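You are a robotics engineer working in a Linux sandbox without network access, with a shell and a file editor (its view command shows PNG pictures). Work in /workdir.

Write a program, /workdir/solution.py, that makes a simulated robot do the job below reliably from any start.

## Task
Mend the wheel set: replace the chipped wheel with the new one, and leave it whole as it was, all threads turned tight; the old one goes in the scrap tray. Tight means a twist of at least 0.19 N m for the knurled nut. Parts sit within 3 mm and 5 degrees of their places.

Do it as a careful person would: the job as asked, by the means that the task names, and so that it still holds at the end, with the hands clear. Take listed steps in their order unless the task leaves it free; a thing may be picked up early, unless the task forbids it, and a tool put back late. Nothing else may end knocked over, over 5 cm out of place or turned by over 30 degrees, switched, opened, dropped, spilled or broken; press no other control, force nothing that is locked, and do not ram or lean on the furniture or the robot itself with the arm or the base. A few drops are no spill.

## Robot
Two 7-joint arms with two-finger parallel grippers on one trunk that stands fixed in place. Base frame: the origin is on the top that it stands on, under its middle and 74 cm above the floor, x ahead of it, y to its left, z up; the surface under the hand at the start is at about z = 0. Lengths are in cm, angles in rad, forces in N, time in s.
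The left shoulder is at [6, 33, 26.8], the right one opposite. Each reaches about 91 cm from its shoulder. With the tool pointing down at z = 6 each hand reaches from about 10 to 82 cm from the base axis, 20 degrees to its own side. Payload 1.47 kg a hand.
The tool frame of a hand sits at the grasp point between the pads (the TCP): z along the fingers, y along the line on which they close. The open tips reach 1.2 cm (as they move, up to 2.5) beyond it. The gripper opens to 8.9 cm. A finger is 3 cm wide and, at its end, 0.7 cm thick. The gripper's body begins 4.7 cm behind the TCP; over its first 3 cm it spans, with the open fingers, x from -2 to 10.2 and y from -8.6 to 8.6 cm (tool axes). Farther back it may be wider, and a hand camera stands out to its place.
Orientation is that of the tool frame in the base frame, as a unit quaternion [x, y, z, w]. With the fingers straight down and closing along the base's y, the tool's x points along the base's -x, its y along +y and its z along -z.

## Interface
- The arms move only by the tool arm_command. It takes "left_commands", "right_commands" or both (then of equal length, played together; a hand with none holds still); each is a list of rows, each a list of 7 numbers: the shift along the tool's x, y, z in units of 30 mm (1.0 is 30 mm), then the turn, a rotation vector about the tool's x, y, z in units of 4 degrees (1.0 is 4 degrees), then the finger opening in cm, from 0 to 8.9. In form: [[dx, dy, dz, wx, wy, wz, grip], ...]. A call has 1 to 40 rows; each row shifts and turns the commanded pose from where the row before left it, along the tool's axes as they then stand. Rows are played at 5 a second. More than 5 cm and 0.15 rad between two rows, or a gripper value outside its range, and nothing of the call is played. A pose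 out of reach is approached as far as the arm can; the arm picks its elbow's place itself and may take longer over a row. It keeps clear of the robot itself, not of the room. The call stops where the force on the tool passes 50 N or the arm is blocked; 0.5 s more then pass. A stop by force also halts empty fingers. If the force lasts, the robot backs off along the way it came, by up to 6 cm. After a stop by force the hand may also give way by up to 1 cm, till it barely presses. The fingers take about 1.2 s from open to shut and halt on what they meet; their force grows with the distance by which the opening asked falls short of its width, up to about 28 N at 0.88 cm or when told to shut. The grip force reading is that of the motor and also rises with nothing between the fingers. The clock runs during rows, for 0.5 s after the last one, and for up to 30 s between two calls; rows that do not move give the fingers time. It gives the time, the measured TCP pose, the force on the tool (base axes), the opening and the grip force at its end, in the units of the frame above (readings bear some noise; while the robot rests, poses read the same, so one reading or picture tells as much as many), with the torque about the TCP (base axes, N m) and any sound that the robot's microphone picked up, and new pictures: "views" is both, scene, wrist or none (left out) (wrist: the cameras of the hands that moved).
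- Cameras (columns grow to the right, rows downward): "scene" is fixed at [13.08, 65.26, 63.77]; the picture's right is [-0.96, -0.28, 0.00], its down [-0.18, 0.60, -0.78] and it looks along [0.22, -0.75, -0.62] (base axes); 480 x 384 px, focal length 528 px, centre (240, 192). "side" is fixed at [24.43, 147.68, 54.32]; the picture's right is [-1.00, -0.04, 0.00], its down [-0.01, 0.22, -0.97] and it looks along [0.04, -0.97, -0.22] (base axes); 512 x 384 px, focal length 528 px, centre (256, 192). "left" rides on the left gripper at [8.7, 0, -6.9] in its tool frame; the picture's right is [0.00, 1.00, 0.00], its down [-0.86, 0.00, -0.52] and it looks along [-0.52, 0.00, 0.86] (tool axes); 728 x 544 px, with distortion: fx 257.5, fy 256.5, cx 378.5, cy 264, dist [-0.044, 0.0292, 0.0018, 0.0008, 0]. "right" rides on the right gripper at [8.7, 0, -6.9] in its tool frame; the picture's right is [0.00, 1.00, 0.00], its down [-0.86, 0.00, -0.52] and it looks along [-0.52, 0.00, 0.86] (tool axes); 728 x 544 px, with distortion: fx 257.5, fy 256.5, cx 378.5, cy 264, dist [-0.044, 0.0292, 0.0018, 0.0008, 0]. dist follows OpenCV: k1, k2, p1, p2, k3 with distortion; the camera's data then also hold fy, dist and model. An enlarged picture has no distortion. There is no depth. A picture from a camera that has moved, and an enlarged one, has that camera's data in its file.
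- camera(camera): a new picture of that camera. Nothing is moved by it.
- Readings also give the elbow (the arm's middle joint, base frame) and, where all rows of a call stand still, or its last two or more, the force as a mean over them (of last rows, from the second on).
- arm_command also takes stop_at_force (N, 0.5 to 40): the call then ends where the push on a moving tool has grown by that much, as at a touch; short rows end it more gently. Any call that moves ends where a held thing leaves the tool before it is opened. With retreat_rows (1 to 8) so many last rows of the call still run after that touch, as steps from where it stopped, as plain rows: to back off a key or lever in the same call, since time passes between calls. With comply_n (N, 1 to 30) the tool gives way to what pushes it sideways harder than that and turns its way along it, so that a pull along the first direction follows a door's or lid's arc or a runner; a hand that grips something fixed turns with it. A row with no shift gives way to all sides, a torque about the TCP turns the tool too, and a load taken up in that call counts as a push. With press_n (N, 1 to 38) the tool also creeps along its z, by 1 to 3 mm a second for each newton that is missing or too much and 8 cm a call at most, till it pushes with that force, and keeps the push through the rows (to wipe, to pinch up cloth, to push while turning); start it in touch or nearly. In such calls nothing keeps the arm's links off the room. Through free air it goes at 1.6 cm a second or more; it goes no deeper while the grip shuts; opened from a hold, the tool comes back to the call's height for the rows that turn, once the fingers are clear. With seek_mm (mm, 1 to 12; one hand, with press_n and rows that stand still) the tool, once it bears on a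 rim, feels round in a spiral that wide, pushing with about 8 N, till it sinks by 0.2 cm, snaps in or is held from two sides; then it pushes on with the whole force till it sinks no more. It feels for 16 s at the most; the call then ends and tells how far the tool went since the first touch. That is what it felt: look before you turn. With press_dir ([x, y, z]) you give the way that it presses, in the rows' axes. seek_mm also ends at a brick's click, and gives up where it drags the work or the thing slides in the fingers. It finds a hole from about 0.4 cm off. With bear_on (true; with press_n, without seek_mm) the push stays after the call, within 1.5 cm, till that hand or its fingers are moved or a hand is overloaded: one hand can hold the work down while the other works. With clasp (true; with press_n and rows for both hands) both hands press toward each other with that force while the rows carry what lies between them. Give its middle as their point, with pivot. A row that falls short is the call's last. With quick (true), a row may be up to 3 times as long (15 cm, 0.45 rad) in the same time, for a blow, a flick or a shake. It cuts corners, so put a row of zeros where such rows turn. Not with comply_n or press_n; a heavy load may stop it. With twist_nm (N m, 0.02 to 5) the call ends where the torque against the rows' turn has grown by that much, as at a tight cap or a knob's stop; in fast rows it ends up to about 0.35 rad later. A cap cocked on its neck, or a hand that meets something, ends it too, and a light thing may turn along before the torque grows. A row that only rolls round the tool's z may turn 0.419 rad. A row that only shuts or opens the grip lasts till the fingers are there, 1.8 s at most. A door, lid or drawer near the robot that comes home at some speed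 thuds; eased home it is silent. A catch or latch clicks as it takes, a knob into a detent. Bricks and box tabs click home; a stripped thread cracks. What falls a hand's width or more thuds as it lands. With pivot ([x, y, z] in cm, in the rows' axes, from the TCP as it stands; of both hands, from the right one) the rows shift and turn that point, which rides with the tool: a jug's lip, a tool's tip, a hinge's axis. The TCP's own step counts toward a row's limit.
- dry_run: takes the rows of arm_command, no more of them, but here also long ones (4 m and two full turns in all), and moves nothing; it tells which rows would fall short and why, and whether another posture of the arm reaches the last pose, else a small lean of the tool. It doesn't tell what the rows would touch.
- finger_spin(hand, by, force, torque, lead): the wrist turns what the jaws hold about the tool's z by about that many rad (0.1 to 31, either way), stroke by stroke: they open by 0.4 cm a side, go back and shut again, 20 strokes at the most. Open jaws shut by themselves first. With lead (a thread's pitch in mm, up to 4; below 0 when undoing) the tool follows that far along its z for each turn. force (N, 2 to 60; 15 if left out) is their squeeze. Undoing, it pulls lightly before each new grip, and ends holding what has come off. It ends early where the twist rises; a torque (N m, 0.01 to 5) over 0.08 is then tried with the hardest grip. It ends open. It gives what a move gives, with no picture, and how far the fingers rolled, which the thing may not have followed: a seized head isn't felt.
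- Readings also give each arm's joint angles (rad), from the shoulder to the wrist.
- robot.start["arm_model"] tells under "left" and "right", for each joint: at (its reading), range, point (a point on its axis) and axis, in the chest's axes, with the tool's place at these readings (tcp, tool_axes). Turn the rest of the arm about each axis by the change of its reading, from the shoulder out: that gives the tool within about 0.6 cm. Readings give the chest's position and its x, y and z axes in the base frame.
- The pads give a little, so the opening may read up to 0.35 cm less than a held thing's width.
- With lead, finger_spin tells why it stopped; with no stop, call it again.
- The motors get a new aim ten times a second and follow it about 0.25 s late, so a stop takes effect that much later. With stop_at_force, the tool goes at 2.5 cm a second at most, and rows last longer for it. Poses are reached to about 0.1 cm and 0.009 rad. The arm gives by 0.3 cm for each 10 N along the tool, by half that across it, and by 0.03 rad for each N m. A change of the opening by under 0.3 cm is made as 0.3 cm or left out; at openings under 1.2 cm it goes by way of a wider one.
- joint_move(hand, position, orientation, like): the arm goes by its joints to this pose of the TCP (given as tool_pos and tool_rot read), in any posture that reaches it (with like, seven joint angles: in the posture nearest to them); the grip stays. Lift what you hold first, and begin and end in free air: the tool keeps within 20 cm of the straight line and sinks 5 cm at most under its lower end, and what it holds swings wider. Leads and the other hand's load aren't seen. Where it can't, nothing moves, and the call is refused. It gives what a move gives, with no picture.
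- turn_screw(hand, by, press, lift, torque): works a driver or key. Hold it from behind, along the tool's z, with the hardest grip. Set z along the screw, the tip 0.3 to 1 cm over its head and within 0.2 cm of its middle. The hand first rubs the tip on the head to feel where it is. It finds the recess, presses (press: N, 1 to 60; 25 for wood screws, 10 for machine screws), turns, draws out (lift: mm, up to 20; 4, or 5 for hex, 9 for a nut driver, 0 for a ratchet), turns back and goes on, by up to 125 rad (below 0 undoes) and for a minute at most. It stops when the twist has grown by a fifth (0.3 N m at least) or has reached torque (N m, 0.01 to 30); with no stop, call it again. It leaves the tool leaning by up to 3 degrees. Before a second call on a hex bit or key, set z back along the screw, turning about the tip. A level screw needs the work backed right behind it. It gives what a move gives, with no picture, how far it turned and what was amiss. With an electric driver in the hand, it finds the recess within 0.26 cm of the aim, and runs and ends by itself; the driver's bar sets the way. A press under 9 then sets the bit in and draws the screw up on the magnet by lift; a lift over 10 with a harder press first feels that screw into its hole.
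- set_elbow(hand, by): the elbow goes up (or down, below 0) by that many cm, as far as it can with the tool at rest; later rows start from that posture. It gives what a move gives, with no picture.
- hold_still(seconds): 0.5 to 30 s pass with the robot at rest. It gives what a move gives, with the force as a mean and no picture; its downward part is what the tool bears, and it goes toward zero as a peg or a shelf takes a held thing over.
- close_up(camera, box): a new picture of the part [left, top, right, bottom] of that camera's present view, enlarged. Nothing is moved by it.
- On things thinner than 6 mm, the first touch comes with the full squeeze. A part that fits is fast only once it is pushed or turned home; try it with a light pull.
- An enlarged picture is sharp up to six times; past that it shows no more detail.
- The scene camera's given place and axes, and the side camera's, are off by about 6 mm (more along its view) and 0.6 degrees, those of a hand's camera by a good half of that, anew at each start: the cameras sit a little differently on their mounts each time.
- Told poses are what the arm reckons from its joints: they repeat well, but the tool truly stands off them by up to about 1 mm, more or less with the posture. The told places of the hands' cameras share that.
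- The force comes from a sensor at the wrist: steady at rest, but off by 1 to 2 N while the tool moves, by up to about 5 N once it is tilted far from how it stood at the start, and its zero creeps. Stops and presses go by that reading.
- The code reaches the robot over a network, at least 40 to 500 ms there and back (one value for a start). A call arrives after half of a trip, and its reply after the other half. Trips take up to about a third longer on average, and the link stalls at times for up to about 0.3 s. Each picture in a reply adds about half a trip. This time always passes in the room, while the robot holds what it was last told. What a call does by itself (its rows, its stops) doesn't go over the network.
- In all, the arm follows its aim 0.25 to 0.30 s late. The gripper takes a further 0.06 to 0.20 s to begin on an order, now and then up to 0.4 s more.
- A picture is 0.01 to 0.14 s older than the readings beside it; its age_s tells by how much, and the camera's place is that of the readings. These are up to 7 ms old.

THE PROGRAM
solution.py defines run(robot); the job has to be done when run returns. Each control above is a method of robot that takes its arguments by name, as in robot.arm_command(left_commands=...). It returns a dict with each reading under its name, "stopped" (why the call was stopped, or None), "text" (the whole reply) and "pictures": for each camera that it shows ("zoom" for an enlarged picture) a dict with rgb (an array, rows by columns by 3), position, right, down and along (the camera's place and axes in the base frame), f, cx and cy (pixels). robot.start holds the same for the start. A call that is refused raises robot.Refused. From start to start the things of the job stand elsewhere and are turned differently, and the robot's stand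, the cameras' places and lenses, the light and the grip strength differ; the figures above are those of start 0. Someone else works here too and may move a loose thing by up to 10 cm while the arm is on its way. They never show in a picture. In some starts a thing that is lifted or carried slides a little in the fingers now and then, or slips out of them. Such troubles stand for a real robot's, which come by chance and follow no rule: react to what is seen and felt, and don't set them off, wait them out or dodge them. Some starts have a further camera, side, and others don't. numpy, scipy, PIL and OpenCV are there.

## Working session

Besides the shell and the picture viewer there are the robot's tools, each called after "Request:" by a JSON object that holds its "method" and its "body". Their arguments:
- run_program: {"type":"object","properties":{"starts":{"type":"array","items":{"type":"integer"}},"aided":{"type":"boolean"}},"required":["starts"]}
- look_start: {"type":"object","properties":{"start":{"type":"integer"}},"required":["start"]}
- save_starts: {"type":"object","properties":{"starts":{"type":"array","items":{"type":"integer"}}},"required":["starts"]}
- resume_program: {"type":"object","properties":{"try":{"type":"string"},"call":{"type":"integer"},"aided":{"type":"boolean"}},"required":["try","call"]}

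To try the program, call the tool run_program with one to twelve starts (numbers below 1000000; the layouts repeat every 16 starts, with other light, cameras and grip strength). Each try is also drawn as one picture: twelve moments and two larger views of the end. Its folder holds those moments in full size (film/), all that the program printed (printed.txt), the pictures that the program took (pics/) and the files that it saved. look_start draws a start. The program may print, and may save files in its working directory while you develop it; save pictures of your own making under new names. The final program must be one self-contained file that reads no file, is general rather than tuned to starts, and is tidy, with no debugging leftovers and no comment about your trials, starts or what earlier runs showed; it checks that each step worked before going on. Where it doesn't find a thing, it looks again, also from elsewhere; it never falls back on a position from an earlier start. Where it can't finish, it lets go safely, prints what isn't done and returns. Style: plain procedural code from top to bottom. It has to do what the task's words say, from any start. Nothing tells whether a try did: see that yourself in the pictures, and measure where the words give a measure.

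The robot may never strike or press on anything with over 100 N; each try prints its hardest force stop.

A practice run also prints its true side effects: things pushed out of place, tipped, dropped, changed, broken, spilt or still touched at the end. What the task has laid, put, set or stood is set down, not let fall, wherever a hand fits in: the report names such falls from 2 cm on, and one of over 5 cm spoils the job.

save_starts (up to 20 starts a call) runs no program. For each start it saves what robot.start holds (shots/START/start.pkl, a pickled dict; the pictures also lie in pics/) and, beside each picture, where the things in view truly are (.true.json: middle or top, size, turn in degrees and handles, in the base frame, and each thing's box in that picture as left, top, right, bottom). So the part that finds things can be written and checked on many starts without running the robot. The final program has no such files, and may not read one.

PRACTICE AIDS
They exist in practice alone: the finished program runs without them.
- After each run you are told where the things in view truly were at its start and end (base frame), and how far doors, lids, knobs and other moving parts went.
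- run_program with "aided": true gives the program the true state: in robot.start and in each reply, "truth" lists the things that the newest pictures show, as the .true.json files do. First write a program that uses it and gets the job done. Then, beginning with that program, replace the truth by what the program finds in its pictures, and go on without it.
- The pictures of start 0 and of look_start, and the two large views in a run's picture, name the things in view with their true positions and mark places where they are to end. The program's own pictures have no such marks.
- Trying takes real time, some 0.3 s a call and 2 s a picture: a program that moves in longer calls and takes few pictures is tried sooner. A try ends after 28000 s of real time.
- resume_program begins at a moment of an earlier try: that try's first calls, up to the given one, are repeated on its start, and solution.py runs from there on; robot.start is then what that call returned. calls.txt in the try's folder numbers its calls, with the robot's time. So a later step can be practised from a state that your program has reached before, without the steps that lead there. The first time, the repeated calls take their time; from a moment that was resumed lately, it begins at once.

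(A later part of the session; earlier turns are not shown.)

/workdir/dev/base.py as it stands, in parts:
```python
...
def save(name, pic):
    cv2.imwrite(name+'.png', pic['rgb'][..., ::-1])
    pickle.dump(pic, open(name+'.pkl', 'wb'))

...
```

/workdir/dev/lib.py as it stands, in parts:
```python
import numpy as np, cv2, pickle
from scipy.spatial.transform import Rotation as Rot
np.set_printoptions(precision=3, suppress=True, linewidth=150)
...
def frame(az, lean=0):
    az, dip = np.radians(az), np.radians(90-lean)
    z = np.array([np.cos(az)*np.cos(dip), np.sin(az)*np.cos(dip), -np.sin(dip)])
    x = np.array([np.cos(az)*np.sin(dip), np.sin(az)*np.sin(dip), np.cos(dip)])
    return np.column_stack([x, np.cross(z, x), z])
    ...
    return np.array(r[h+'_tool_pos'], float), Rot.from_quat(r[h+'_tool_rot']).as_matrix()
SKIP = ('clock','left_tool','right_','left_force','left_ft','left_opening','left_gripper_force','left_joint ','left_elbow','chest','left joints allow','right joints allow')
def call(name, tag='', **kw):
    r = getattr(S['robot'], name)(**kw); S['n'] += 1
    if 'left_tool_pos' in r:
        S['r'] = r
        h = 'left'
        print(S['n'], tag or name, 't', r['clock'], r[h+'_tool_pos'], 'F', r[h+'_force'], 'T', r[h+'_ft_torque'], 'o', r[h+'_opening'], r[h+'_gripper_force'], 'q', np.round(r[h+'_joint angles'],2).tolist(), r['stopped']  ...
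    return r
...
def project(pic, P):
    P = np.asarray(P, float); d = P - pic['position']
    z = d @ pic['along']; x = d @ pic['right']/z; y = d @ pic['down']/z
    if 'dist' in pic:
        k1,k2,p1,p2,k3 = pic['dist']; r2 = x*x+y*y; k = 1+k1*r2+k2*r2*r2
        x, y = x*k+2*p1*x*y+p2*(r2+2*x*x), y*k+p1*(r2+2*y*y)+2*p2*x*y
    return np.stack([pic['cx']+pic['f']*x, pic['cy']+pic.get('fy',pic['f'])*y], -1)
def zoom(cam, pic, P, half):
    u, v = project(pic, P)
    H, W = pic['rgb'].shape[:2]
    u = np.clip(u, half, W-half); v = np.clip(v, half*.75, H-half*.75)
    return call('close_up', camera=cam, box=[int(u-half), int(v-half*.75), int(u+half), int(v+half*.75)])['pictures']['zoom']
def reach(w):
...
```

View /workdir/m.png

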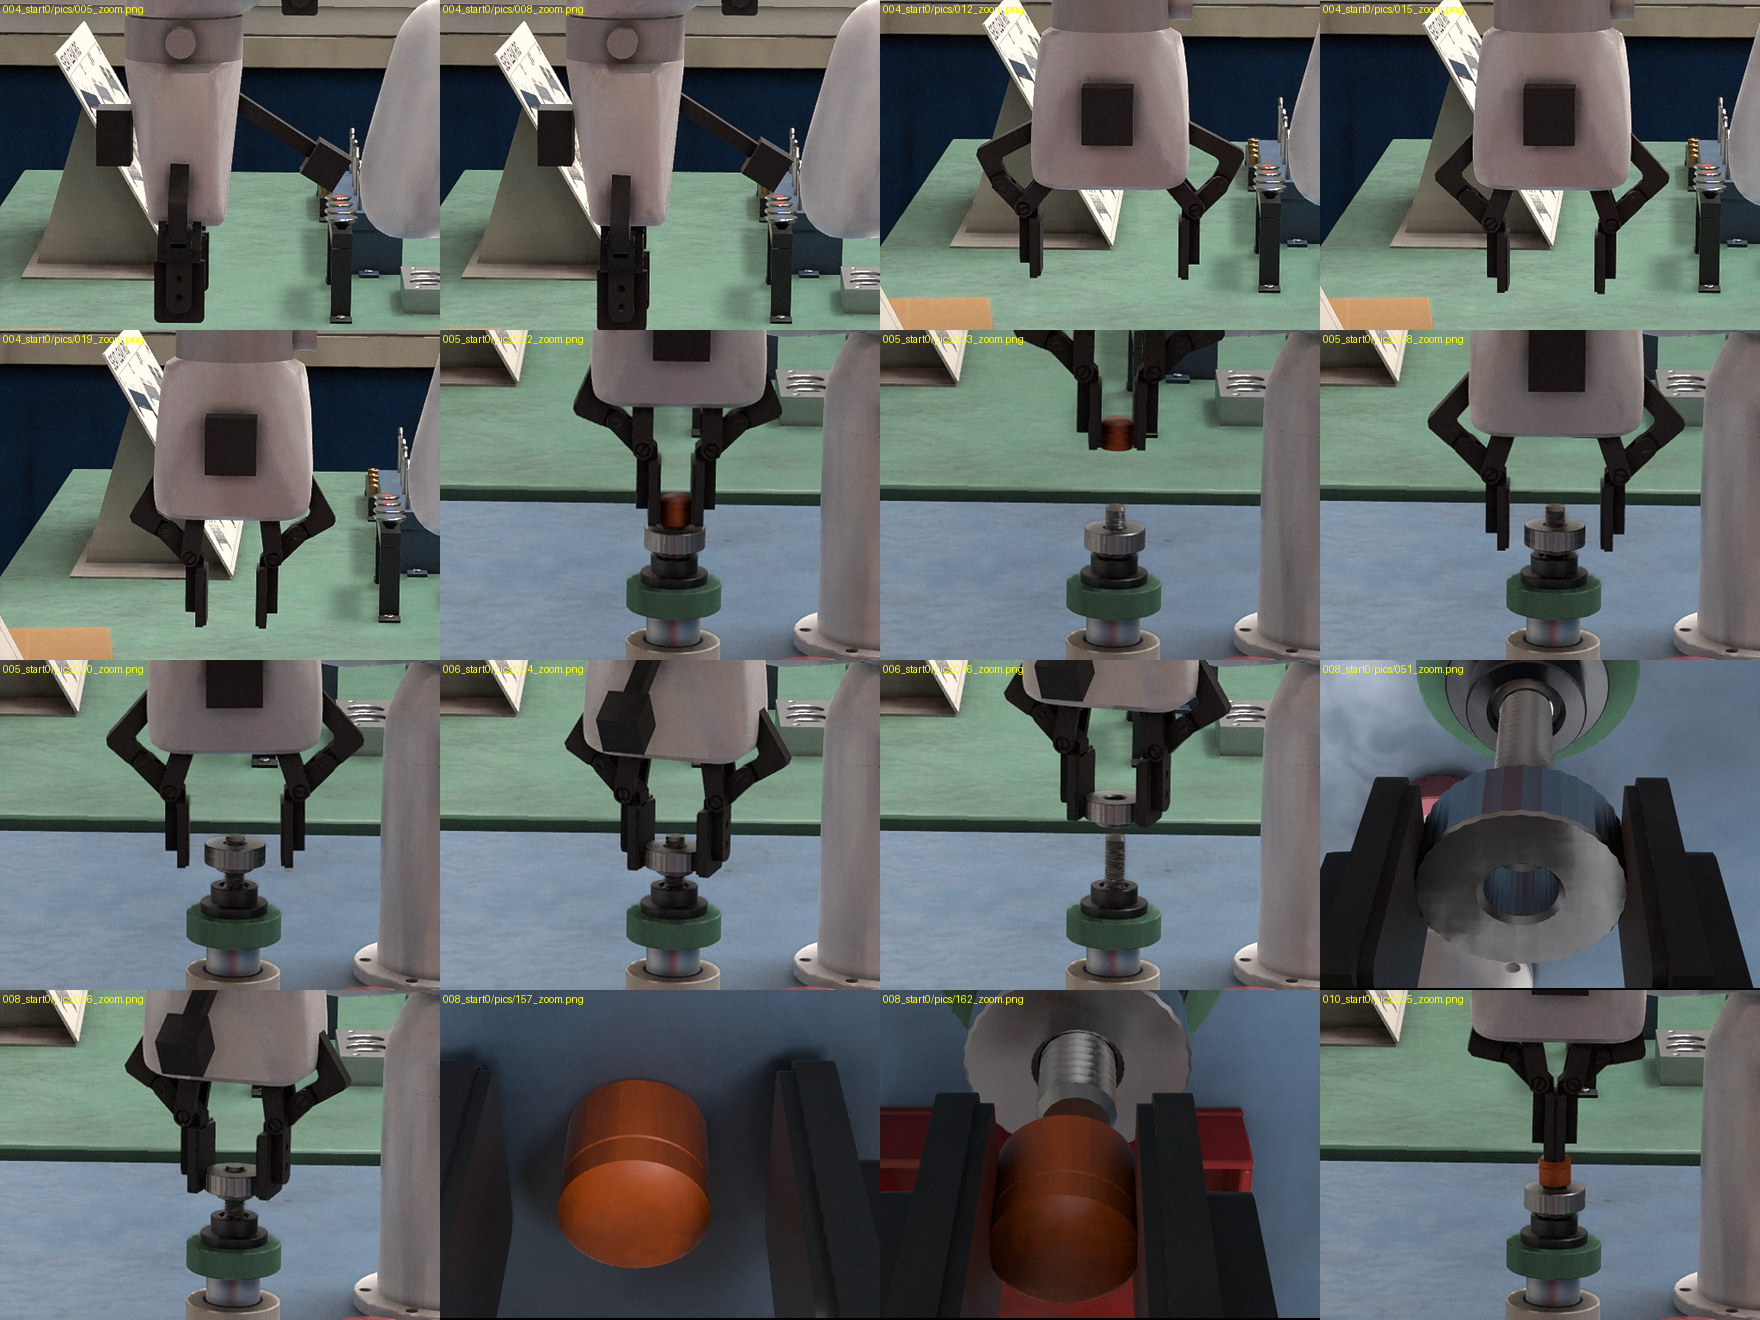

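```bash
mkdir -p /workdir/dev/src && cd /workdir/dev/src && cat > 10_head.py <<'E'
"""Mend the wheel set: strip the spindle, scrap the chipped wheel, and rebuild with the new one.

The left arm does the work and sees through its own hand camera; the right arm waits aside.
Lengths are in cm.  A hand pose is [x, y, z, heading, lean]: the TCP, the compass direction in
degrees in which the fingers point, and their lean from straight down.  The place of a part is
the middle of its underside.
"""
from collections import namedtuple
from types import SimpleNamespace

import cv2
import numpy as np
from scipy import ndimage, optimize
from scipy.spatial.transform import Rotation

# body: stacked cylinders (radius, from, to); rings: radii of circles on the top face;
# seat: height of the underside on the spindle; lean: how the hand takes it there.
Part = namedtuple("Part", "body rings seat lean")
WHEEL = [(2.8, 0.0, 1.6)]
PARTS = {
    "cap": Part([(0.95, 0.0, 1.6)], [], 14.3, 0),
    "nut": Part([(1.8, 0.0, 1.6)], [0.75], 12.5, 0),
    "flange": Part([(2.0, 0.0, 0.6), (1.4, 0.6, 1.6)], [1.0], 10.8, 45),
    "green wheel": Part(WHEEL, [1.9, 1.0], 9.2, 45),
    "long spacer": Part([(1.6, 0.0, 2.0)], [1.0], 7.2, 45),
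    "white wheel": Part(WHEEL, [1.9, 1.0], 5.6, 45),
    "short spacer": Part([(1.6, 0.0, 1.2)], [1.0], 4.4, 45),
    "chipped wheel": Part(WHEEL, [1.9, 1.0], 2.8, 45),
    "new wheel": Part(WHEEL, [1.9, 1.0], 2.8, 45),
}
SPINDLE_TOP, SPINDLE_RADIUS = 15.4, 0.8
THREAD_PITCH = 0.175
TRAY_HALF, TRAY_RIM, TRAY_FLOOR = (6.5, 7.5), 2.8, 0.4
WIDE_OPEN = 8.9

UP = np.array([0.0, 0.0, 1.0])
CELL = 0.25
MAP_X, MAP_Y = np.meshgrid(np.arange(-20, 70, CELL), np.arange(-60, 50, CELL), indexing="ij")

job = SimpleNamespace()


class Trouble(Exception):
    """A step did not work out."""


E
cat > 20_geom.py <<'E'
# ---------------------------------------------------------------- geometry

def axes_of(pose):
    """The tool's axes, as columns, at a hand pose."""
    heading, lean = np.radians(pose[3:5])
    level = np.array([np.cos(heading), np.sin(heading), 0.0])
    z = np.sin(lean) * level - np.cos(lean) * UP
    x = np.cos(lean) * level + np.sin(lean) * UP
    return np.column_stack([x, np.cross(z, x), z])


def at_height(pose, z):
    return np.array([pose[0], pose[1], z, pose[3], pose[4]])


def bearing(hand, point):
    """Compass direction from an arm's shoulder to a point."""
    shoulder = job.shoulder[hand]
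    return np.degrees(np.arctan2(point[1] - shoulder[1], point[0] - shoulder[0]))


def tip_reach(opening):
    """How far the finger tips stand beyond the TCP."""
    return np.interp(opening, [0, 2, 3.2, 4, 5.6, 7, 8.9], [2.5, 2.47, 2.38, 2.3, 2.05, 1.75, 1.2])


def radius_of(name):
    return PARTS[name].body[0][0]


def height_of(name):
    return PARTS[name].body[-1][2]


def grip_width(name):
    return 2 * PARTS[name].body[-1][0]


def grip_pose(name, place, heading, lean):
    """The pose that takes a part by its uppermost cylinder, as deep as its support allows."""
    pose = np.array([*place, heading, lean], float)
    axes = axes_of(pose)
    ahead = np.array([np.cos(np.radians(heading)), np.sin(np.radians(heading)), 0.0])
    rise = PARTS[name].body[-1][1] + 0.15 + 1.5 * np.sin(np.radians(lean))
    pose[:3] += rise * UP + 0.9 * lean / 45 * ahead - tip_reach(grip_width(name)) * axes[:, 2]
    return pose


def hand_boxes(opening):
    """Boxes (low corner, high corner) in the tool frame that enclose fingers and body."""
    pad, tip = opening / 2, tip_reach(opening)
    finger = [((-1.5, pad, tip - 1.5), (1.5, pad + 0.8, tip)),
              ((-1.5, pad, tip - 4.2), (1.5, pad + 1.5, tip - 1.2)),
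              ((-1.3, pad - 0.3, tip - 5.8), (1.3, pad + 2.8, tip - 4.2)),
              ((-0.9, max(pad - 2, 0), tip - 9.5), (0.9, min(pad + 4.9, 8.8), tip - 5.8))]
    mirrored = [((a[0], -b[1], a[2]), (b[0], -a[1], b[2])) for a, b in finger]
    return np.array(finger + mirrored + [((-2.3, -4.9, -12.0), (3.0, 4.9, -4.7))])


E
cat > 40_see.py <<'E'
# ---------------------------------------------------------------- pictures

def make_view(picture):
    """A hand camera picture, free of distortion, with the camera's corrected place."""
    matrix = np.array([[picture["f"], 0, picture["cx"]],
                       [0, picture.get("fy", picture["f"]), picture["cy"]], [0, 0, 1]])
    rgb = np.ascontiguousarray(picture["rgb"])
    if "dist" in picture:
        rgb = cv2.undistort(rgb, matrix, np.array(picture["dist"], float))
    told = np.column_stack([picture["right"], picture["down"], picture["along"]])
    tool_axes = told @ job.mount_axes.T
    return SimpleNamespace(
        rgb=rgb.astype(np.float32), matrix=matrix,
        position=picture["position"] + told @ job.camera_shift, axes=told @ job.camera_turn,
        tool=picture["position"] - tool_axes @ job.mount_place, tool_axes=tool_axes,
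        opening=job.reply["left_opening"])


def project(view, points):
    local = (points - view.position) @ view.axes
    flat = local[..., :2] / np.maximum(local[..., 2:], 0.1)
    return flat * np.diag(view.matrix)[:2] + view.matrix[:2, 2]


def on_plane(view, pixel, z):
    """The point at height z that shows at this pixel."""
    ray = view.axes @ np.linalg.solve(view.matrix, [pixel[0], pixel[1], 1.0])
    return view.position + ray * (z - view.position[2]) / min(ray[2], -1e-3)


def sample(image, pixels):
    """The image's values at any array of pixel positions."""
    flat = pixels.reshape(-1, 2).astype(np.float32)
    padded = np.resize(flat, (len(flat) // 1000 + 1, 1000, 2))
    values = cv2.remap(image, padded, None, cv2.INTER_LINEAR, borderMode=cv2.BORDER_REPLICATE)
    return values.reshape(-1, *image.shape[2:])[:len(flat)].reshape(pixels.shape[:-1] + image.shape[2:])


def in_sight(view, points, margin=0.0):
    """Which points lie in the picture and are not hidden by the hand."""
    pixels = project(view, points)
    seen = np.all((pixels > 4) & (pixels < np.array(view.rgb.shape[1::-1]) - 5), axis=-1)
    eye = (view.position - view.tool) @ view.tool_axes
    rays = (points - view.position) @ view.tool_axes + 1e-9
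    for low, high in hand_boxes(view.opening):
        a, b = (low - margin - eye) / rays, (high + margin - eye) / rays
        enter, leave = np.minimum(a, b).max(axis=-1), np.maximum(a, b).min(axis=-1)
        seen &= (enter > leave) | (enter > 1) | (leave < 0)
    return seen


def behind_cylinder(eye, points, radius, low, high):
    """Which points a cylinder round the z axis hides from an eye above it."""
    rays = points - eye
    enter, leave = [np.clip((z - eye[2]) / np.minimum(rays[..., 2], -1e-6), 0, 1) for z in (high, low)]
    nearest = -(rays[..., :2] @ eye[:2]) / ((rays[..., :2] ** 2).sum(-1) + 1e-9)
    passing = eye[:2] + np.clip(nearest, enter, leave)[..., None] * rays[..., :2]
    return (enter < 0.999) & (np.linalg.norm(passing, axis=-1) < radius)


def outline(name, eye, count=60):
    """Points and tangents of the edges that a part shows to an eye, all in the part's frame."""
    angles = np.linspace(0, 2 * np.pi, count, endpoint=False)
    out = np.column_stack([np.cos(angles), np.sin(angles), 0 * angles])
    around = np.cross(UP, out)
    part = PARTS[name]
    points = [ring * out + height_of(name) * UP for ring in part.rings]
    tangents = [around] * len(points)
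    for radius, low, high in part.body:
        facing = out @ eye > radius
        points += [radius * out + high * UP, radius * out[facing] + low * UP]
        tangents += [around, around[facing]]
        if np.hypot(*eye[:2]) > 3 * radius:
            spread = np.arccos(radius / np.hypot(*eye[:2]))
            for side in np.arctan2(eye[1], eye[0]) + np.array([-spread, spread]):
                levels = np.linspace(low, high, count // 6 + 2)[1:-1, None]
                points.append(radius * np.array([np.cos(side), np.sin(side), 0]) + levels * UP)
                tangents.append(np.tile(UP, (len(levels), 1)))
    points, tangents = np.vstack(points), np.vstack(tangents)
    radius, low, high = part.body[-1]
    shown = ~behind_cylinder(eye, points, radius - 0.02, low, high)
    return points[shown], tangents[shown]


def edge_normals(view, points, tangents):
    along = project(view, points + 0.01 * tangents) - project(view, points)
    return along[..., ::-1] * [1, -1] / np.linalg.norm(along, axis=-1, keepdims=True)


def colour_slopes(view, blur):
    """Horizontal and vertical derivative of each colour, with dark tones stretched."""
    image = cv2.GaussianBlur(np.sqrt(view.rgb + 4), (0, 0), blur)
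    return [cv2.Sobel(image, cv2.CV_32F, *order) * blur / 8 for order in ((1, 0), (0, 1))]


def edge_strength(slopes, pixels, normals):
    """How clearly an edge with the given normal runs through each pixel, and how steep it is."""
    du, dv = sample(slopes[0], pixels), sample(slopes[1], pixels)
    across = np.linalg.norm(du * normals[..., :1] + dv * normals[..., 1:], axis=-1)
    along = np.linalg.norm(du * normals[..., 1:] - dv * normals[..., :1], axis=-1)
    steep = np.maximum(across - 1.5 * along, 0)
    return steep / (across + 0.12), steep


def best_place(view, name, places, blur):
    """Of many places, the one where the picture shows the part's outline best, and that score."""
    middle = places.mean(axis=0)
    points, tangents = outline(name, view.position - middle, 36)
    shown = in_sight(view, middle + points)
    if shown.sum() < 12:
        return middle, 0.0
    normals = edge_normals(view, middle + points[shown], tangents[shown])
    pixels = project(view, places[:, None] + points[shown])
    scores = edge_strength(colour_slopes(view, blur), pixels, normals)[0].mean(axis=1)
    return places[scores.argmax()], scores.max()


def fit_outline(view, name, place, slack):
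    """Refine a part's place on the edges nearest to its outline.

    slack gives the freedom in x, y, z and in pitch (rad, about the tool's y).
    Returns the place, the pitch and the share of the outline that lies on edges.
    """
    scale = view.matrix[0, 0] / np.linalg.norm(place - view.position)
    slopes = colour_slopes(view, max(0.8, 0.018 * scale))
    points, tangents = outline(name, view.position - place)
    shown = in_sight(view, place + points, 0.03)
    if shown.sum() < 20:
        return place, 0.0, 0.0
    middle = height_of(name) / 2 * UP
    points, slack = points[shown] - middle, np.array(slack)
    normals = edge_normals(view, place + middle + points, tangents[shown])

    def pixels_at(change):
        turn = Rotation.from_rotvec(change[3] * view.tool_axes[:, 1])
        return project(view, place + middle + change[:3] + turn.apply(points))

    change = np.zeros(4)
    for window in (0.16, 0.12, 0.08, 0.06, 0.05, 0.05):
        window = max(window * scale, 1.5)
        steps = np.linspace(-window, window, 41)
        pixels = pixels_at(change)
        clear, steep = edge_strength(slopes, pixels[:, None] + steps[:, None] * normals[:, None],
                                     normals[:, None])
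        peaks = steep * (steep == ndimage.maximum_filter1d(steep, 7, axis=1))
        peaks[:, [0, -1]] = 0
        pick = (np.sqrt(peaks) * np.exp(-(steps / window) ** 2)).argmax(axis=1)
        weight = clear[np.arange(len(pick)), pick] * (pick > 0)
        rates = np.column_stack([((pixels_at(change + 0.01 * unit) - pixels) * normals).sum(-1) / 0.01
                                 for unit in np.eye(4)])
        step = np.zeros(4)
        for _ in range(5):
            miss = (steps[pick] - rates @ step) / window
            trust = weight ** 2 / (1 + (3 * miss) ** 2) / window ** 2
            step = np.linalg.solve(rates.T * trust @ rates + np.diag(slack ** -2.0),
                                   rates.T * trust @ steps[pick] - change / slack ** 2)
        change += step
    return place + change[:3], change[3], np.mean((weight > 0.3) & (np.abs(miss) < 0.6))


E
cat > ../off.py <<'E'
import glob, json, pickle, numpy as np, cv2, sys
from PIL import Image
np.set_printoptions(precision=3, suppress=True, linewidth=150)
def load_src(g):
    for f in sorted(glob.glob('/workdir/dev/src/*.py')):
        exec(compile(open(f).read(), f, 'exec'), g)
def pic(path):
    d = json.load(open(path.replace('.png', '.json')))
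    p = {k: (np.array(v, float) if isinstance(v, list) else v) for k, v in d.items()}
    p['rgb'] = np.array(Image.open(path).convert('RGB'))
    return p
def setup(g, opening=8.9):
    job = g['job']; d = pickle.load(open('/workdir/shots/0/start.pkl', 'rb'))
    R = g['Rotation'].from_quat(d['left_tool_rot']).as_matrix(); p = d['pictures']['left']
    job.mount_axes = R.T @ np.column_stack([p['right'], p['down'], p['along']])
    job.mount_place = R.T @ (p['position'] - d['left_tool_pos'])
    job.camera_shift = np.zeros(3); job.camera_turn = np.eye(3)
    job.reply = {'left_opening': opening}
    job.shoulder = {'left': np.array([6, 33, 26.8]), 'right': np.array([6, -33, 26.8])}
def draw(g, view, name, place, pitch=0, img=None, col=(0,255,0)):
    img = np.clip(view.rgb, 0, 255).astype(np.uint8).copy() if img is None else img
    P, T = g['outline'](name, view.position - place)
    sh = g['in_sight'](view, place + P, 0.03)
    m = g['height_of'](name)/2*g['UP']
    Q = place + m + g['Rotation'].from_rotvec(pitch*view.tool_axes[:,1]).apply(P - m)
    for u, s in zip(g['project'](view, Q), sh):
        cv2.circle(img, tuple(np.round(u*16).astype(int)), 20, col if s else (255,0,255), -1, cv2.LINE_AA, 4)
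    return img
def sheet(imgs, cols, w=None, out='/workdir/m.png'):
    if w: imgs = [cv2.resize(i, (w, int(i.shape[0]*w/i.shape[1])), interpolation=cv2.INTER_AREA) for i in imgs]
    H = max(i.shape[0] for i in imgs); W = max(i.shape[1] for i in imgs)
    M = np.zeros((H*((len(imgs)+cols-1)//cols), W*cols, 3), np.uint8)
    for k, i in enumerate(imgs):
        M[H*(k//cols):H*(k//cols)+i.shape[0], W*(k%cols):W*(k%cols)+i.shape[1]] = i
    Image.fromarray(M).save(out)
E
cd /workdir && cat > dev/t1.py <<'E'
import sys; sys.path.insert(0,'/workdir/dev')
from off import *
load_src(globals()); setup(globals())
cases=[('007_start0/pics/079_zoom.png','green wheel',5.6,45,0.5),('007_start0/pics/095_zoom.png','long spacer',3.2,45,.5),('007_start0/pics/111_zoom.png','white wheel',5.6,45,.5),('007_start0/pics/127_zoom.png','short spacer',3.2,45,.5),('007_start0/pics/143_zoom.png','chipped wheel',5.6,45,.5),('008_start0/pics/051_zoom.png','nut',3.6,0,0),('008_start0/pics/162_zoom.png','cap',1.9,0,0)]
imgs=[]
for f,n,w,lean,back in cases:
    job.reply['left_opening']=w
    v=make_view(pic('runs/'+f))
    az=np.degrees(np.arctan2(v.tool_axes[1,0],v.tool_axes[0,0]))
    gp=grip_pose(n,np.zeros(3),az,lean)
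    pl=v.tool-gp[:3]
    g=np.stack(np.meshgrid(*[np.arange(-.8,.81,.08)]*2,np.arange(-.6,.61,.15)),-1).reshape(-1,3)
    b,s=best_place(v,n,pl+g,4)
    p,pi,q=fit_outline(v,n,b,[.5,.5,.5,.05])
    print(n,'guess',pl,'coarse',b-pl,round(s,2),'fit',p-pl,round(np.degrees(pi),1),round(q,2), v.matrix[0,0])
    imgs.append(draw(globals(),v,n,p,pi))
sheet(imgs,3,600)
E
time python3 dev/t1.py
```

```text
green wheel guess [20.982 -9.639 16.312] coarse [ 0.4  -0.08 -0.6 ] 0.79 fit [ 0.439 -0.058 -0.893] 0.1 0.74 1019.6
long spacer guess [20.97  -9.532 16.079] coarse [ 0.4  -0.08 -0.6 ] 0.68 fit [ 0.391 -0.024 -0.772] 0.2 0.5 1021.1
white wheel guess [20.994 -9.588 16.312] coarse [ 0.4  -0.16 -0.6 ] 0.87 fit [ 0.415 -0.109 -0.904] -0.2 0.73 1019.6
short spacer guess [21.09  -9.625 16.095] coarse [ 0.4  -0.08 -0.6 ] 0.87 fit [ 0.38  -0.064 -0.775] -0.1 0.5 1020.4
chipped wheel guess [21.091 -9.563 16.328] coarse [ 0.4  0.  -0.6] 0.65 fit [ 0.435  0.044 -0.885] -0.3 0.74 1019.6
nut guess [ 21.047 -10.016  16.318] coarse [-0.56 -0.4  -0.3 ] 0.43 fit [-0.579 -0.389 -0.288] 0.0 0.74 1149.9
cap guess [21.08  -9.966 16.234] coarse [ 0.4   0.56 -0.15] 0.47 fit [ 0.409  0.735 -0.331] -2.2 0.92 1535.8
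real	0m3.257s
user	0m2.931s
sys	0m0.358s
```

View /workdir/m.png

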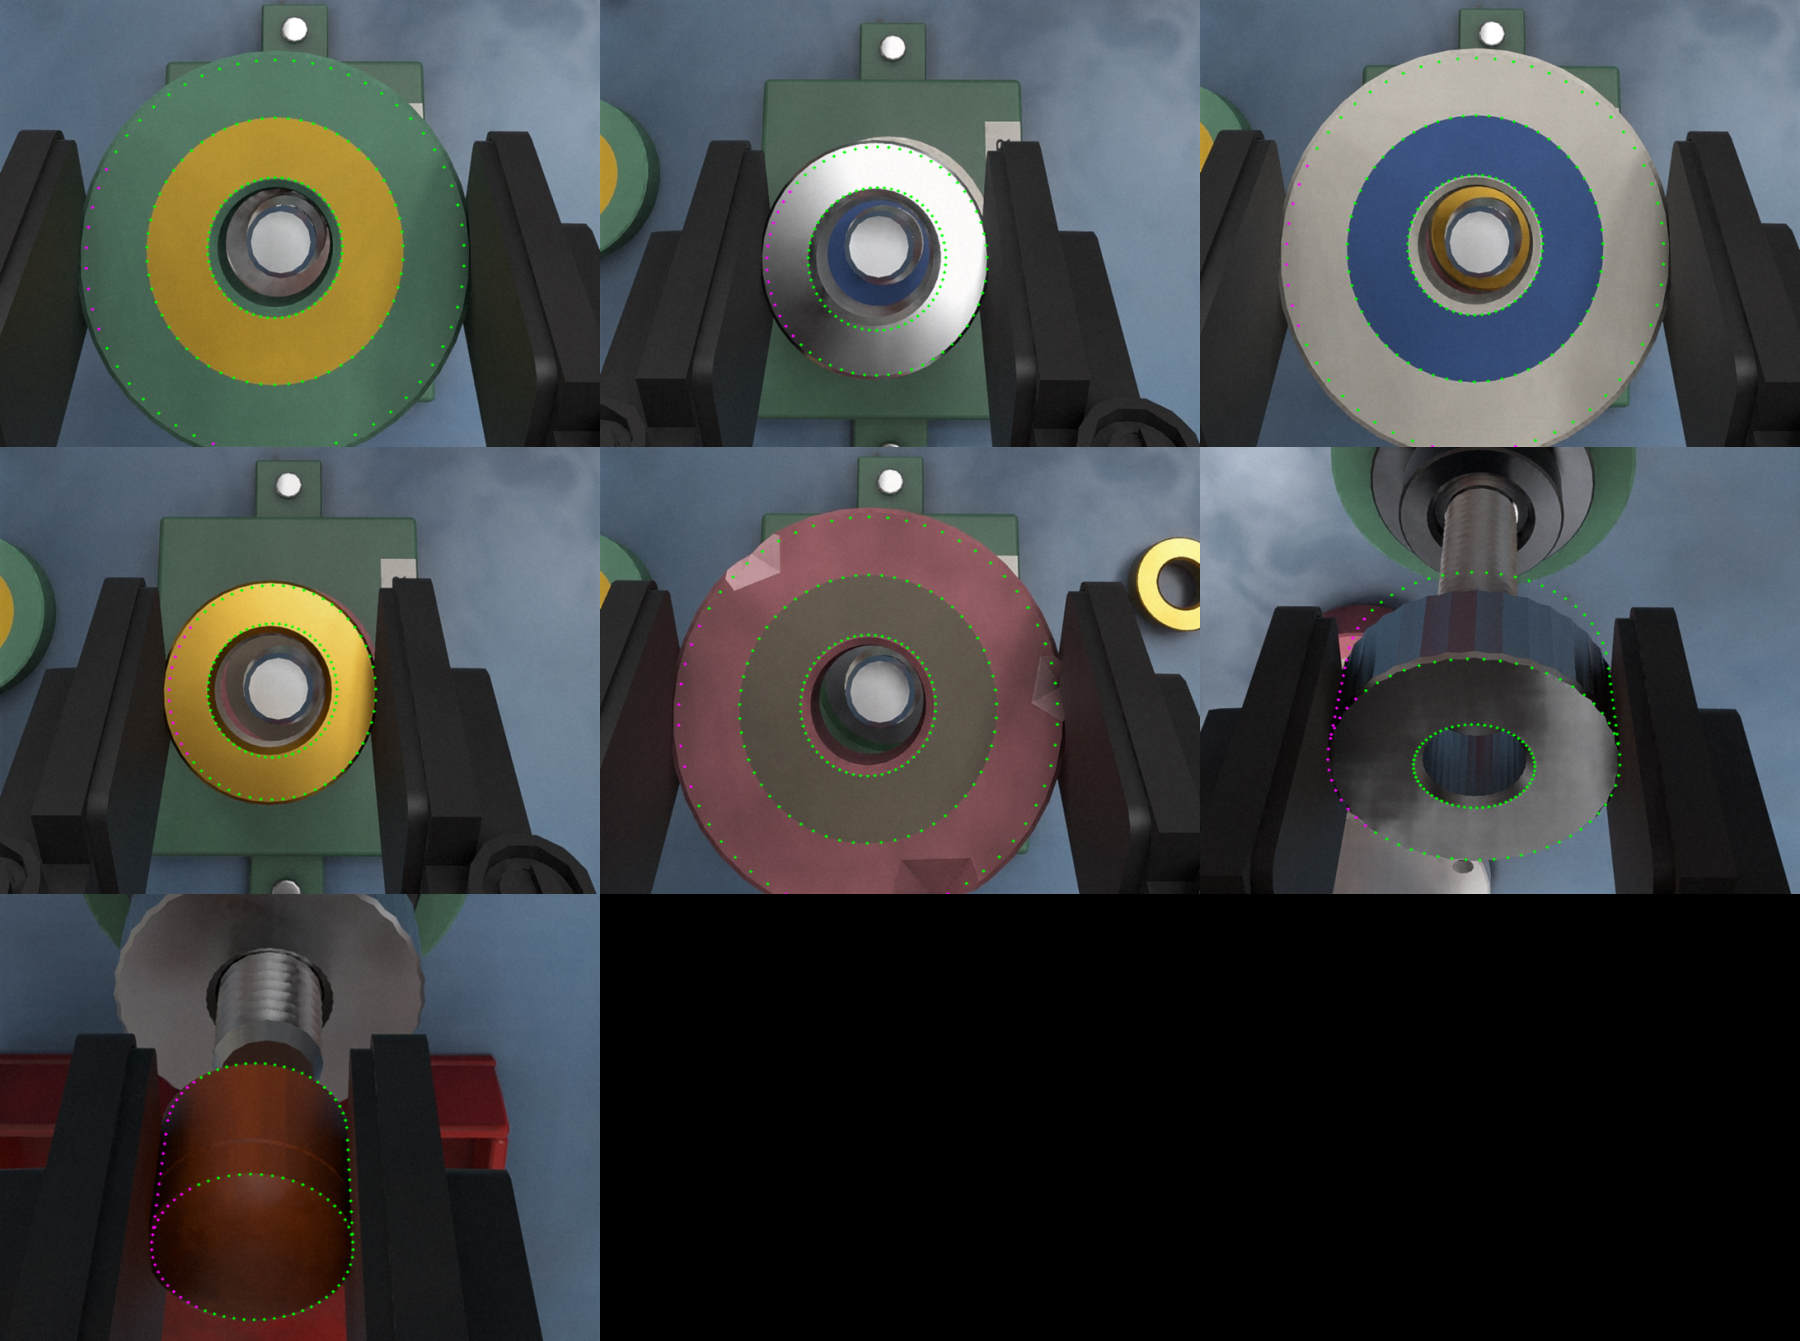

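```bash
cd /workdir/dev/src && cat > 30_move.py <<'E'
# ---------------------------------------------------------------- moving

def tool_now(hand="left"):
    return (np.array(job.reply[hand + "_tool_pos"], float),
            Rotation.from_quat(job.reply[hand + "_tool_rot"]).as_matrix())


def force():
    return np.array(job.reply["left_force"], float)


def waypoints(start, end, step):
    count = max(np.linalg.norm(end[:3] - start[:3]) / step, np.linalg.norm(end[3:] - start[3:]) / 6.5, 1)
    return list(np.linspace(start, end, int(np.ceil(count)) + 1)[1:])


def rows_through(aim, poses, opening):
    """The rows of arm_command that lead from the commanded pose through these poses."""
    rows, (point, axes) = [], aim
    for pose in poses:
        turn = Rotation.from_matrix(axes.T @ axes_of(pose)).as_rotvec(degrees=True)
        rows.append([float(v) for v in (*((pose[:3] - point) @ axes / 3), *(turn / 4), opening)])
        point, axes = pose[:3], axes_of(pose)
    return rows


def play(poses, rows=None, **options):
    """Run the left hand through poses and keep track of its aim.  False if it was stopped."""
    rows = rows or rows_through(job.aim, poses, job.opening)
    for first in range(0, len(rows), 40):
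        batch = poses[first:first + 40]
        job.reply = job.robot.arm_command(left_commands=rows[first:first + 40], **options)
        if job.reply["stopped"] or "out of reach" in job.reply["text"]:
            follow_stop([job.pose] + batch)
            return False
        job.pose, job.aim = batch[-1], (batch[-1][:3], axes_of(batch[-1]))
    return True


def follow_stop(route):
    """Find how far along its route the hand got."""
    point, axes = tool_now()
    fine = np.vstack([np.linspace(a, b, 40) for a, b in zip(route, route[1:])])
    job.pose = min(fine, key=lambda pose: np.linalg.norm(pose[:3] - point)
                   + 5 * np.linalg.norm(axes_of(pose) - axes))
    if "on the row's line" in job.reply["text"]:
        job.aim = job.pose[:3], axes_of(job.pose)
    else:
        job.aim = point, axes
        job.pose = np.array([*point, *job.pose[3:]])


def move(*targets, step=3.5, **options):
    """Go straight from target to target.  False if the hand was stopped."""
    poses = [job.pose]
    for target in targets:
        poses += waypoints(poses[-1], np.array(target, float), step)
    return play(poses[1:], **options)


def trim_aim():
    """In free air the readings show how far the record of the aim has drifted."""
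    (point, axes), (aim_point, aim_axes) = tool_now(), job.aim
    turn = Rotation.from_matrix(aim_axes.T @ axes).as_rotvec()
    job.aim = (aim_point + 0.4 * (point - aim_point),
               aim_axes @ Rotation.from_rotvec(0.4 * turn).as_matrix())


def set_fingers(opening):
    job.opening = opening
    job.reply = job.robot.arm_command(left_commands=[[0, 0, 0, 0, 0, 0, float(opening)]])


def in_reach(*targets):
    poses = [job.pose]
    for target in targets:
        count = max(np.linalg.norm(target[:3] - poses[-1][:3]) / 10,
                    np.linalg.norm(target[3:] - poses[-1][3:]) / 25, 1)
        poses += list(np.linspace(poses[-1], target, int(np.ceil(count)) + 1)[1:])
    rows = rows_through(job.aim, poses[1:], job.opening)
    return "every row is in reach" in job.robot.dry_run(left_commands=rows)["text"]


def park_right_arm():
    """Swing the right arm out to its own side, high over everything."""
    point, axes = tool_now("right")
    start = np.array([*point, np.degrees(np.arctan2(axes[1, 0], axes[0, 0])), 0])
    aside = np.array([*job.shoulder["right"][:2] + [8, -55], 45])
    unwind = 50 * np.sign(job.reply["right_joint angles"][6])
    end = np.array([*aside, start[3] + bearing("right", aside) - bearing("right", point) + unwind, 0])
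    poses = waypoints(start, at_height(start, 45), 3.5) + waypoints(at_height(start, 45), end, 3.5)
    job.reply = job.robot.arm_command(right_commands=rows_through((point, axes), poses, WIDE_OPEN))


E
cat >> 40_see.py <<'E'
def full_view():
    return make_view(job.robot.camera(camera="left")["pictures"]["left"])


def close_view(point, half_width):
    """An enlarged picture that reaches half_width above and below a point."""
    tool, axes = tool_now()
    camera = axes @ job.mount_axes
    local = (point - tool - axes @ job.mount_place) @ camera - job.camera_shift
    lens = job.robot.start["pictures"]["left"]
    size = np.array(lens["rgb"].shape[1::-1])
    half = np.clip(lens["f"] * half_width / local[2] * np.linalg.norm(local) / local[2], 45, size[1] / 2 - 2)
    half = np.array([half * size[0] / size[1], half])
    middle = np.clip(lens["f"] * local[:2] / local[2] + [lens["cx"], lens["cy"]], half, size - half)
    box = [int(v) for v in (*(middle - half), *(middle + half))]
    return make_view(job.robot.close_up(camera="left", box=box)["pictures"]["zoom"])


E
cat > ../wrap.py <<'E'


# ======================= development logging only
import sys as _sys, pickle as _pickle
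np.set_printoptions(precision=2, suppress=True, linewidth=170)
class _Log:
    def __init__(s, robot):
        s._r = robot; s.start = robot.start; s.Refused = robot.Refused; s.n = 0
    def __getattr__(s, name):
        fn = getattr(s._r, name)
        def call(**kw):
            r = fn(**kw); s.n += 1
            f = _sys._getframe(1); names = []
            while f and f.f_code.co_name != 'run':
                names.append(f.f_code.co_name); f = f.f_back
            tag = '<'.join([n for n in names if n not in ('play', 'move', '<listcomp>', '<genexpr>', '<lambda>')][:3])
            if name == 'dry_run':
                if 'every row is in reach' not in r['text']: print('#', s.n, 'dry NO', r['text'][:110].replace('\n', ' '))
            elif name in ('camera', 'close_up'):
                print('#', s.n, name, tag)
            else:
                t = r['text']
                extra = [l[:150] for l in t.split('\n') if l.startswith('heard') or 'reach' in l]
                st = (r['stopped'] or '').replace('(left hand)', '')
                if 'as much as was asked' in st: st = 'TOUCH' + st[14:18]
                print('#', s.n, tag, 't%.0f' % r['clock'], r['left_tool_pos'], 'az%.0f/%.0f' % tuple(job.pose[3:]) if hasattr(job, 'pose') else '', 'F', r['left_force'], 'Tz', r['left_ft_torque'][2], 'o', r['left_opening'], r['left_gripper_force'], 'q', np.round(r['left_joint angles'], 1)[[1, 2, 4, 5, 6]], st[:200], extra or '')
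            try:
                _pickle.dump({k: v for k, v in vars(job).items() if k not in ('robot', 'reply')}, open('state.pkl', 'wb'))
            except Exception as e: print('nopickle', e)
            return r
        return call
_run = run
def run(robot):
    _run(_Log(robot))
E
cat > ../build.sh <<'E'
cd /workdir; cat dev/src/*.py "$@" dev/wrap.py > solution.py; python3 -m pyflakes solution.py 2>/dev/null; python3 -c "import ast;ast.parse(open('/workdir/solution.py').read())"
E
cat > 80_begin.py <<'E'
# ---------------------------------------------------------------- the job

def begin(robot):
    job.robot, job.reply = robot, robot.start
    chest = np.array(robot.start["chest position"])
    job.shoulder = {hand: chest + robot.start["arm_model"][hand]["point"][0] for hand in ("left", "right")}
    point, axes = job.aim = tool_now()
    heading = np.degrees(np.arctan2(axes[1, 0], axes[0, 0]))
    job.pose = np.array([*point, (heading + 250) % 360 - 250, np.degrees(np.arccos(-axes[2, 2]))])
    job.opening = WIDE_OPEN
    picture = robot.start["pictures"]["left"]
    job.mount_place = (picture["position"] - point) @ axes
    job.mount_axes = axes.T @ np.column_stack([picture["right"], picture["down"], picture["along"]])
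    job.camera_shift, job.camera_turn = np.zeros(3), np.eye(3)


E
cat > ../exp1.py <<'E'
def run(robot):
    begin(robot)
    park_right_arm()
    print(job.reply['right_tool_pos'], job.reply['right_joint angles'], job.reply['right_elbow'])
    T = {}
    for pose in ([28, 8, 33, -160, 30], [21, -12, 33, -90, 30]):
        move(at_height(job.pose, max(job.pose[2], 33)), pose); trim_aim()
        r = robot.camera(camera='left')
        T.update({t['name']: t for t in r['truth'] if 'centre' in t})
    S = np.array(T['thread cap']['centre'], float); S[2] = 0
    cap = S + 15.15*UP
    close_view(cap, 2)
    for pose in (grip_pose('green wheel', S + 16.5*UP, -105, 45), grip_pose('green wheel', S + 16.5*UP, -150, 45), [S[0], S[1], 20, -190, 0], [S[0], S[1], 20, 50, 0], [S[0], S[1], 20, -70, 0]):
        move(pose); trim_aim(); print('err', tool_now()[0] - job.pose[:3])
        close_view(cap, 2.2)
    job.opening = 3.5
    move([S[0], S[1], 20, -105, 0]); trim_aim()
    move(grip_pose('cap', S + 14.3*UP, -105, 0), step=0.5, stop_at_force=5)
    set_fingers(0)
    close_view(cap, 1.8)
    z0 = job.pose[2]
    for k in range(1, 9):
        move(at_height(job.pose, z0 + 0.3*k), step=0.15)
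        if 'pop' in job.reply['text'] or job.reply['stopped']: break
    move(at_height(job.pose, z0 + 3.0), step=0.3)
    close_view(cap + 3*UP, 1.8)
    move(at_height(job.pose, z0 - 0.4), step=0.2, stop_at_force=12)
    set_fingers(3.5)
    move(at_height(job.pose, 19.5)); set_fingers(0)
    move(at_height(job.pose, 18.0), step=0.2, stop_at_force=4)
    z0 = job.pose[2]
    for k in range(1, 8):
        move(at_height(job.pose, z0 - 0.25*k), step=0.125)
        if 'snap' in job.reply['text'] or job.reply['stopped'] or force()[2] > 36: break
    move(at_height(job.pose, 22))
E
sh ../build.sh dev/exp1.py
```

```text
(no output)
```

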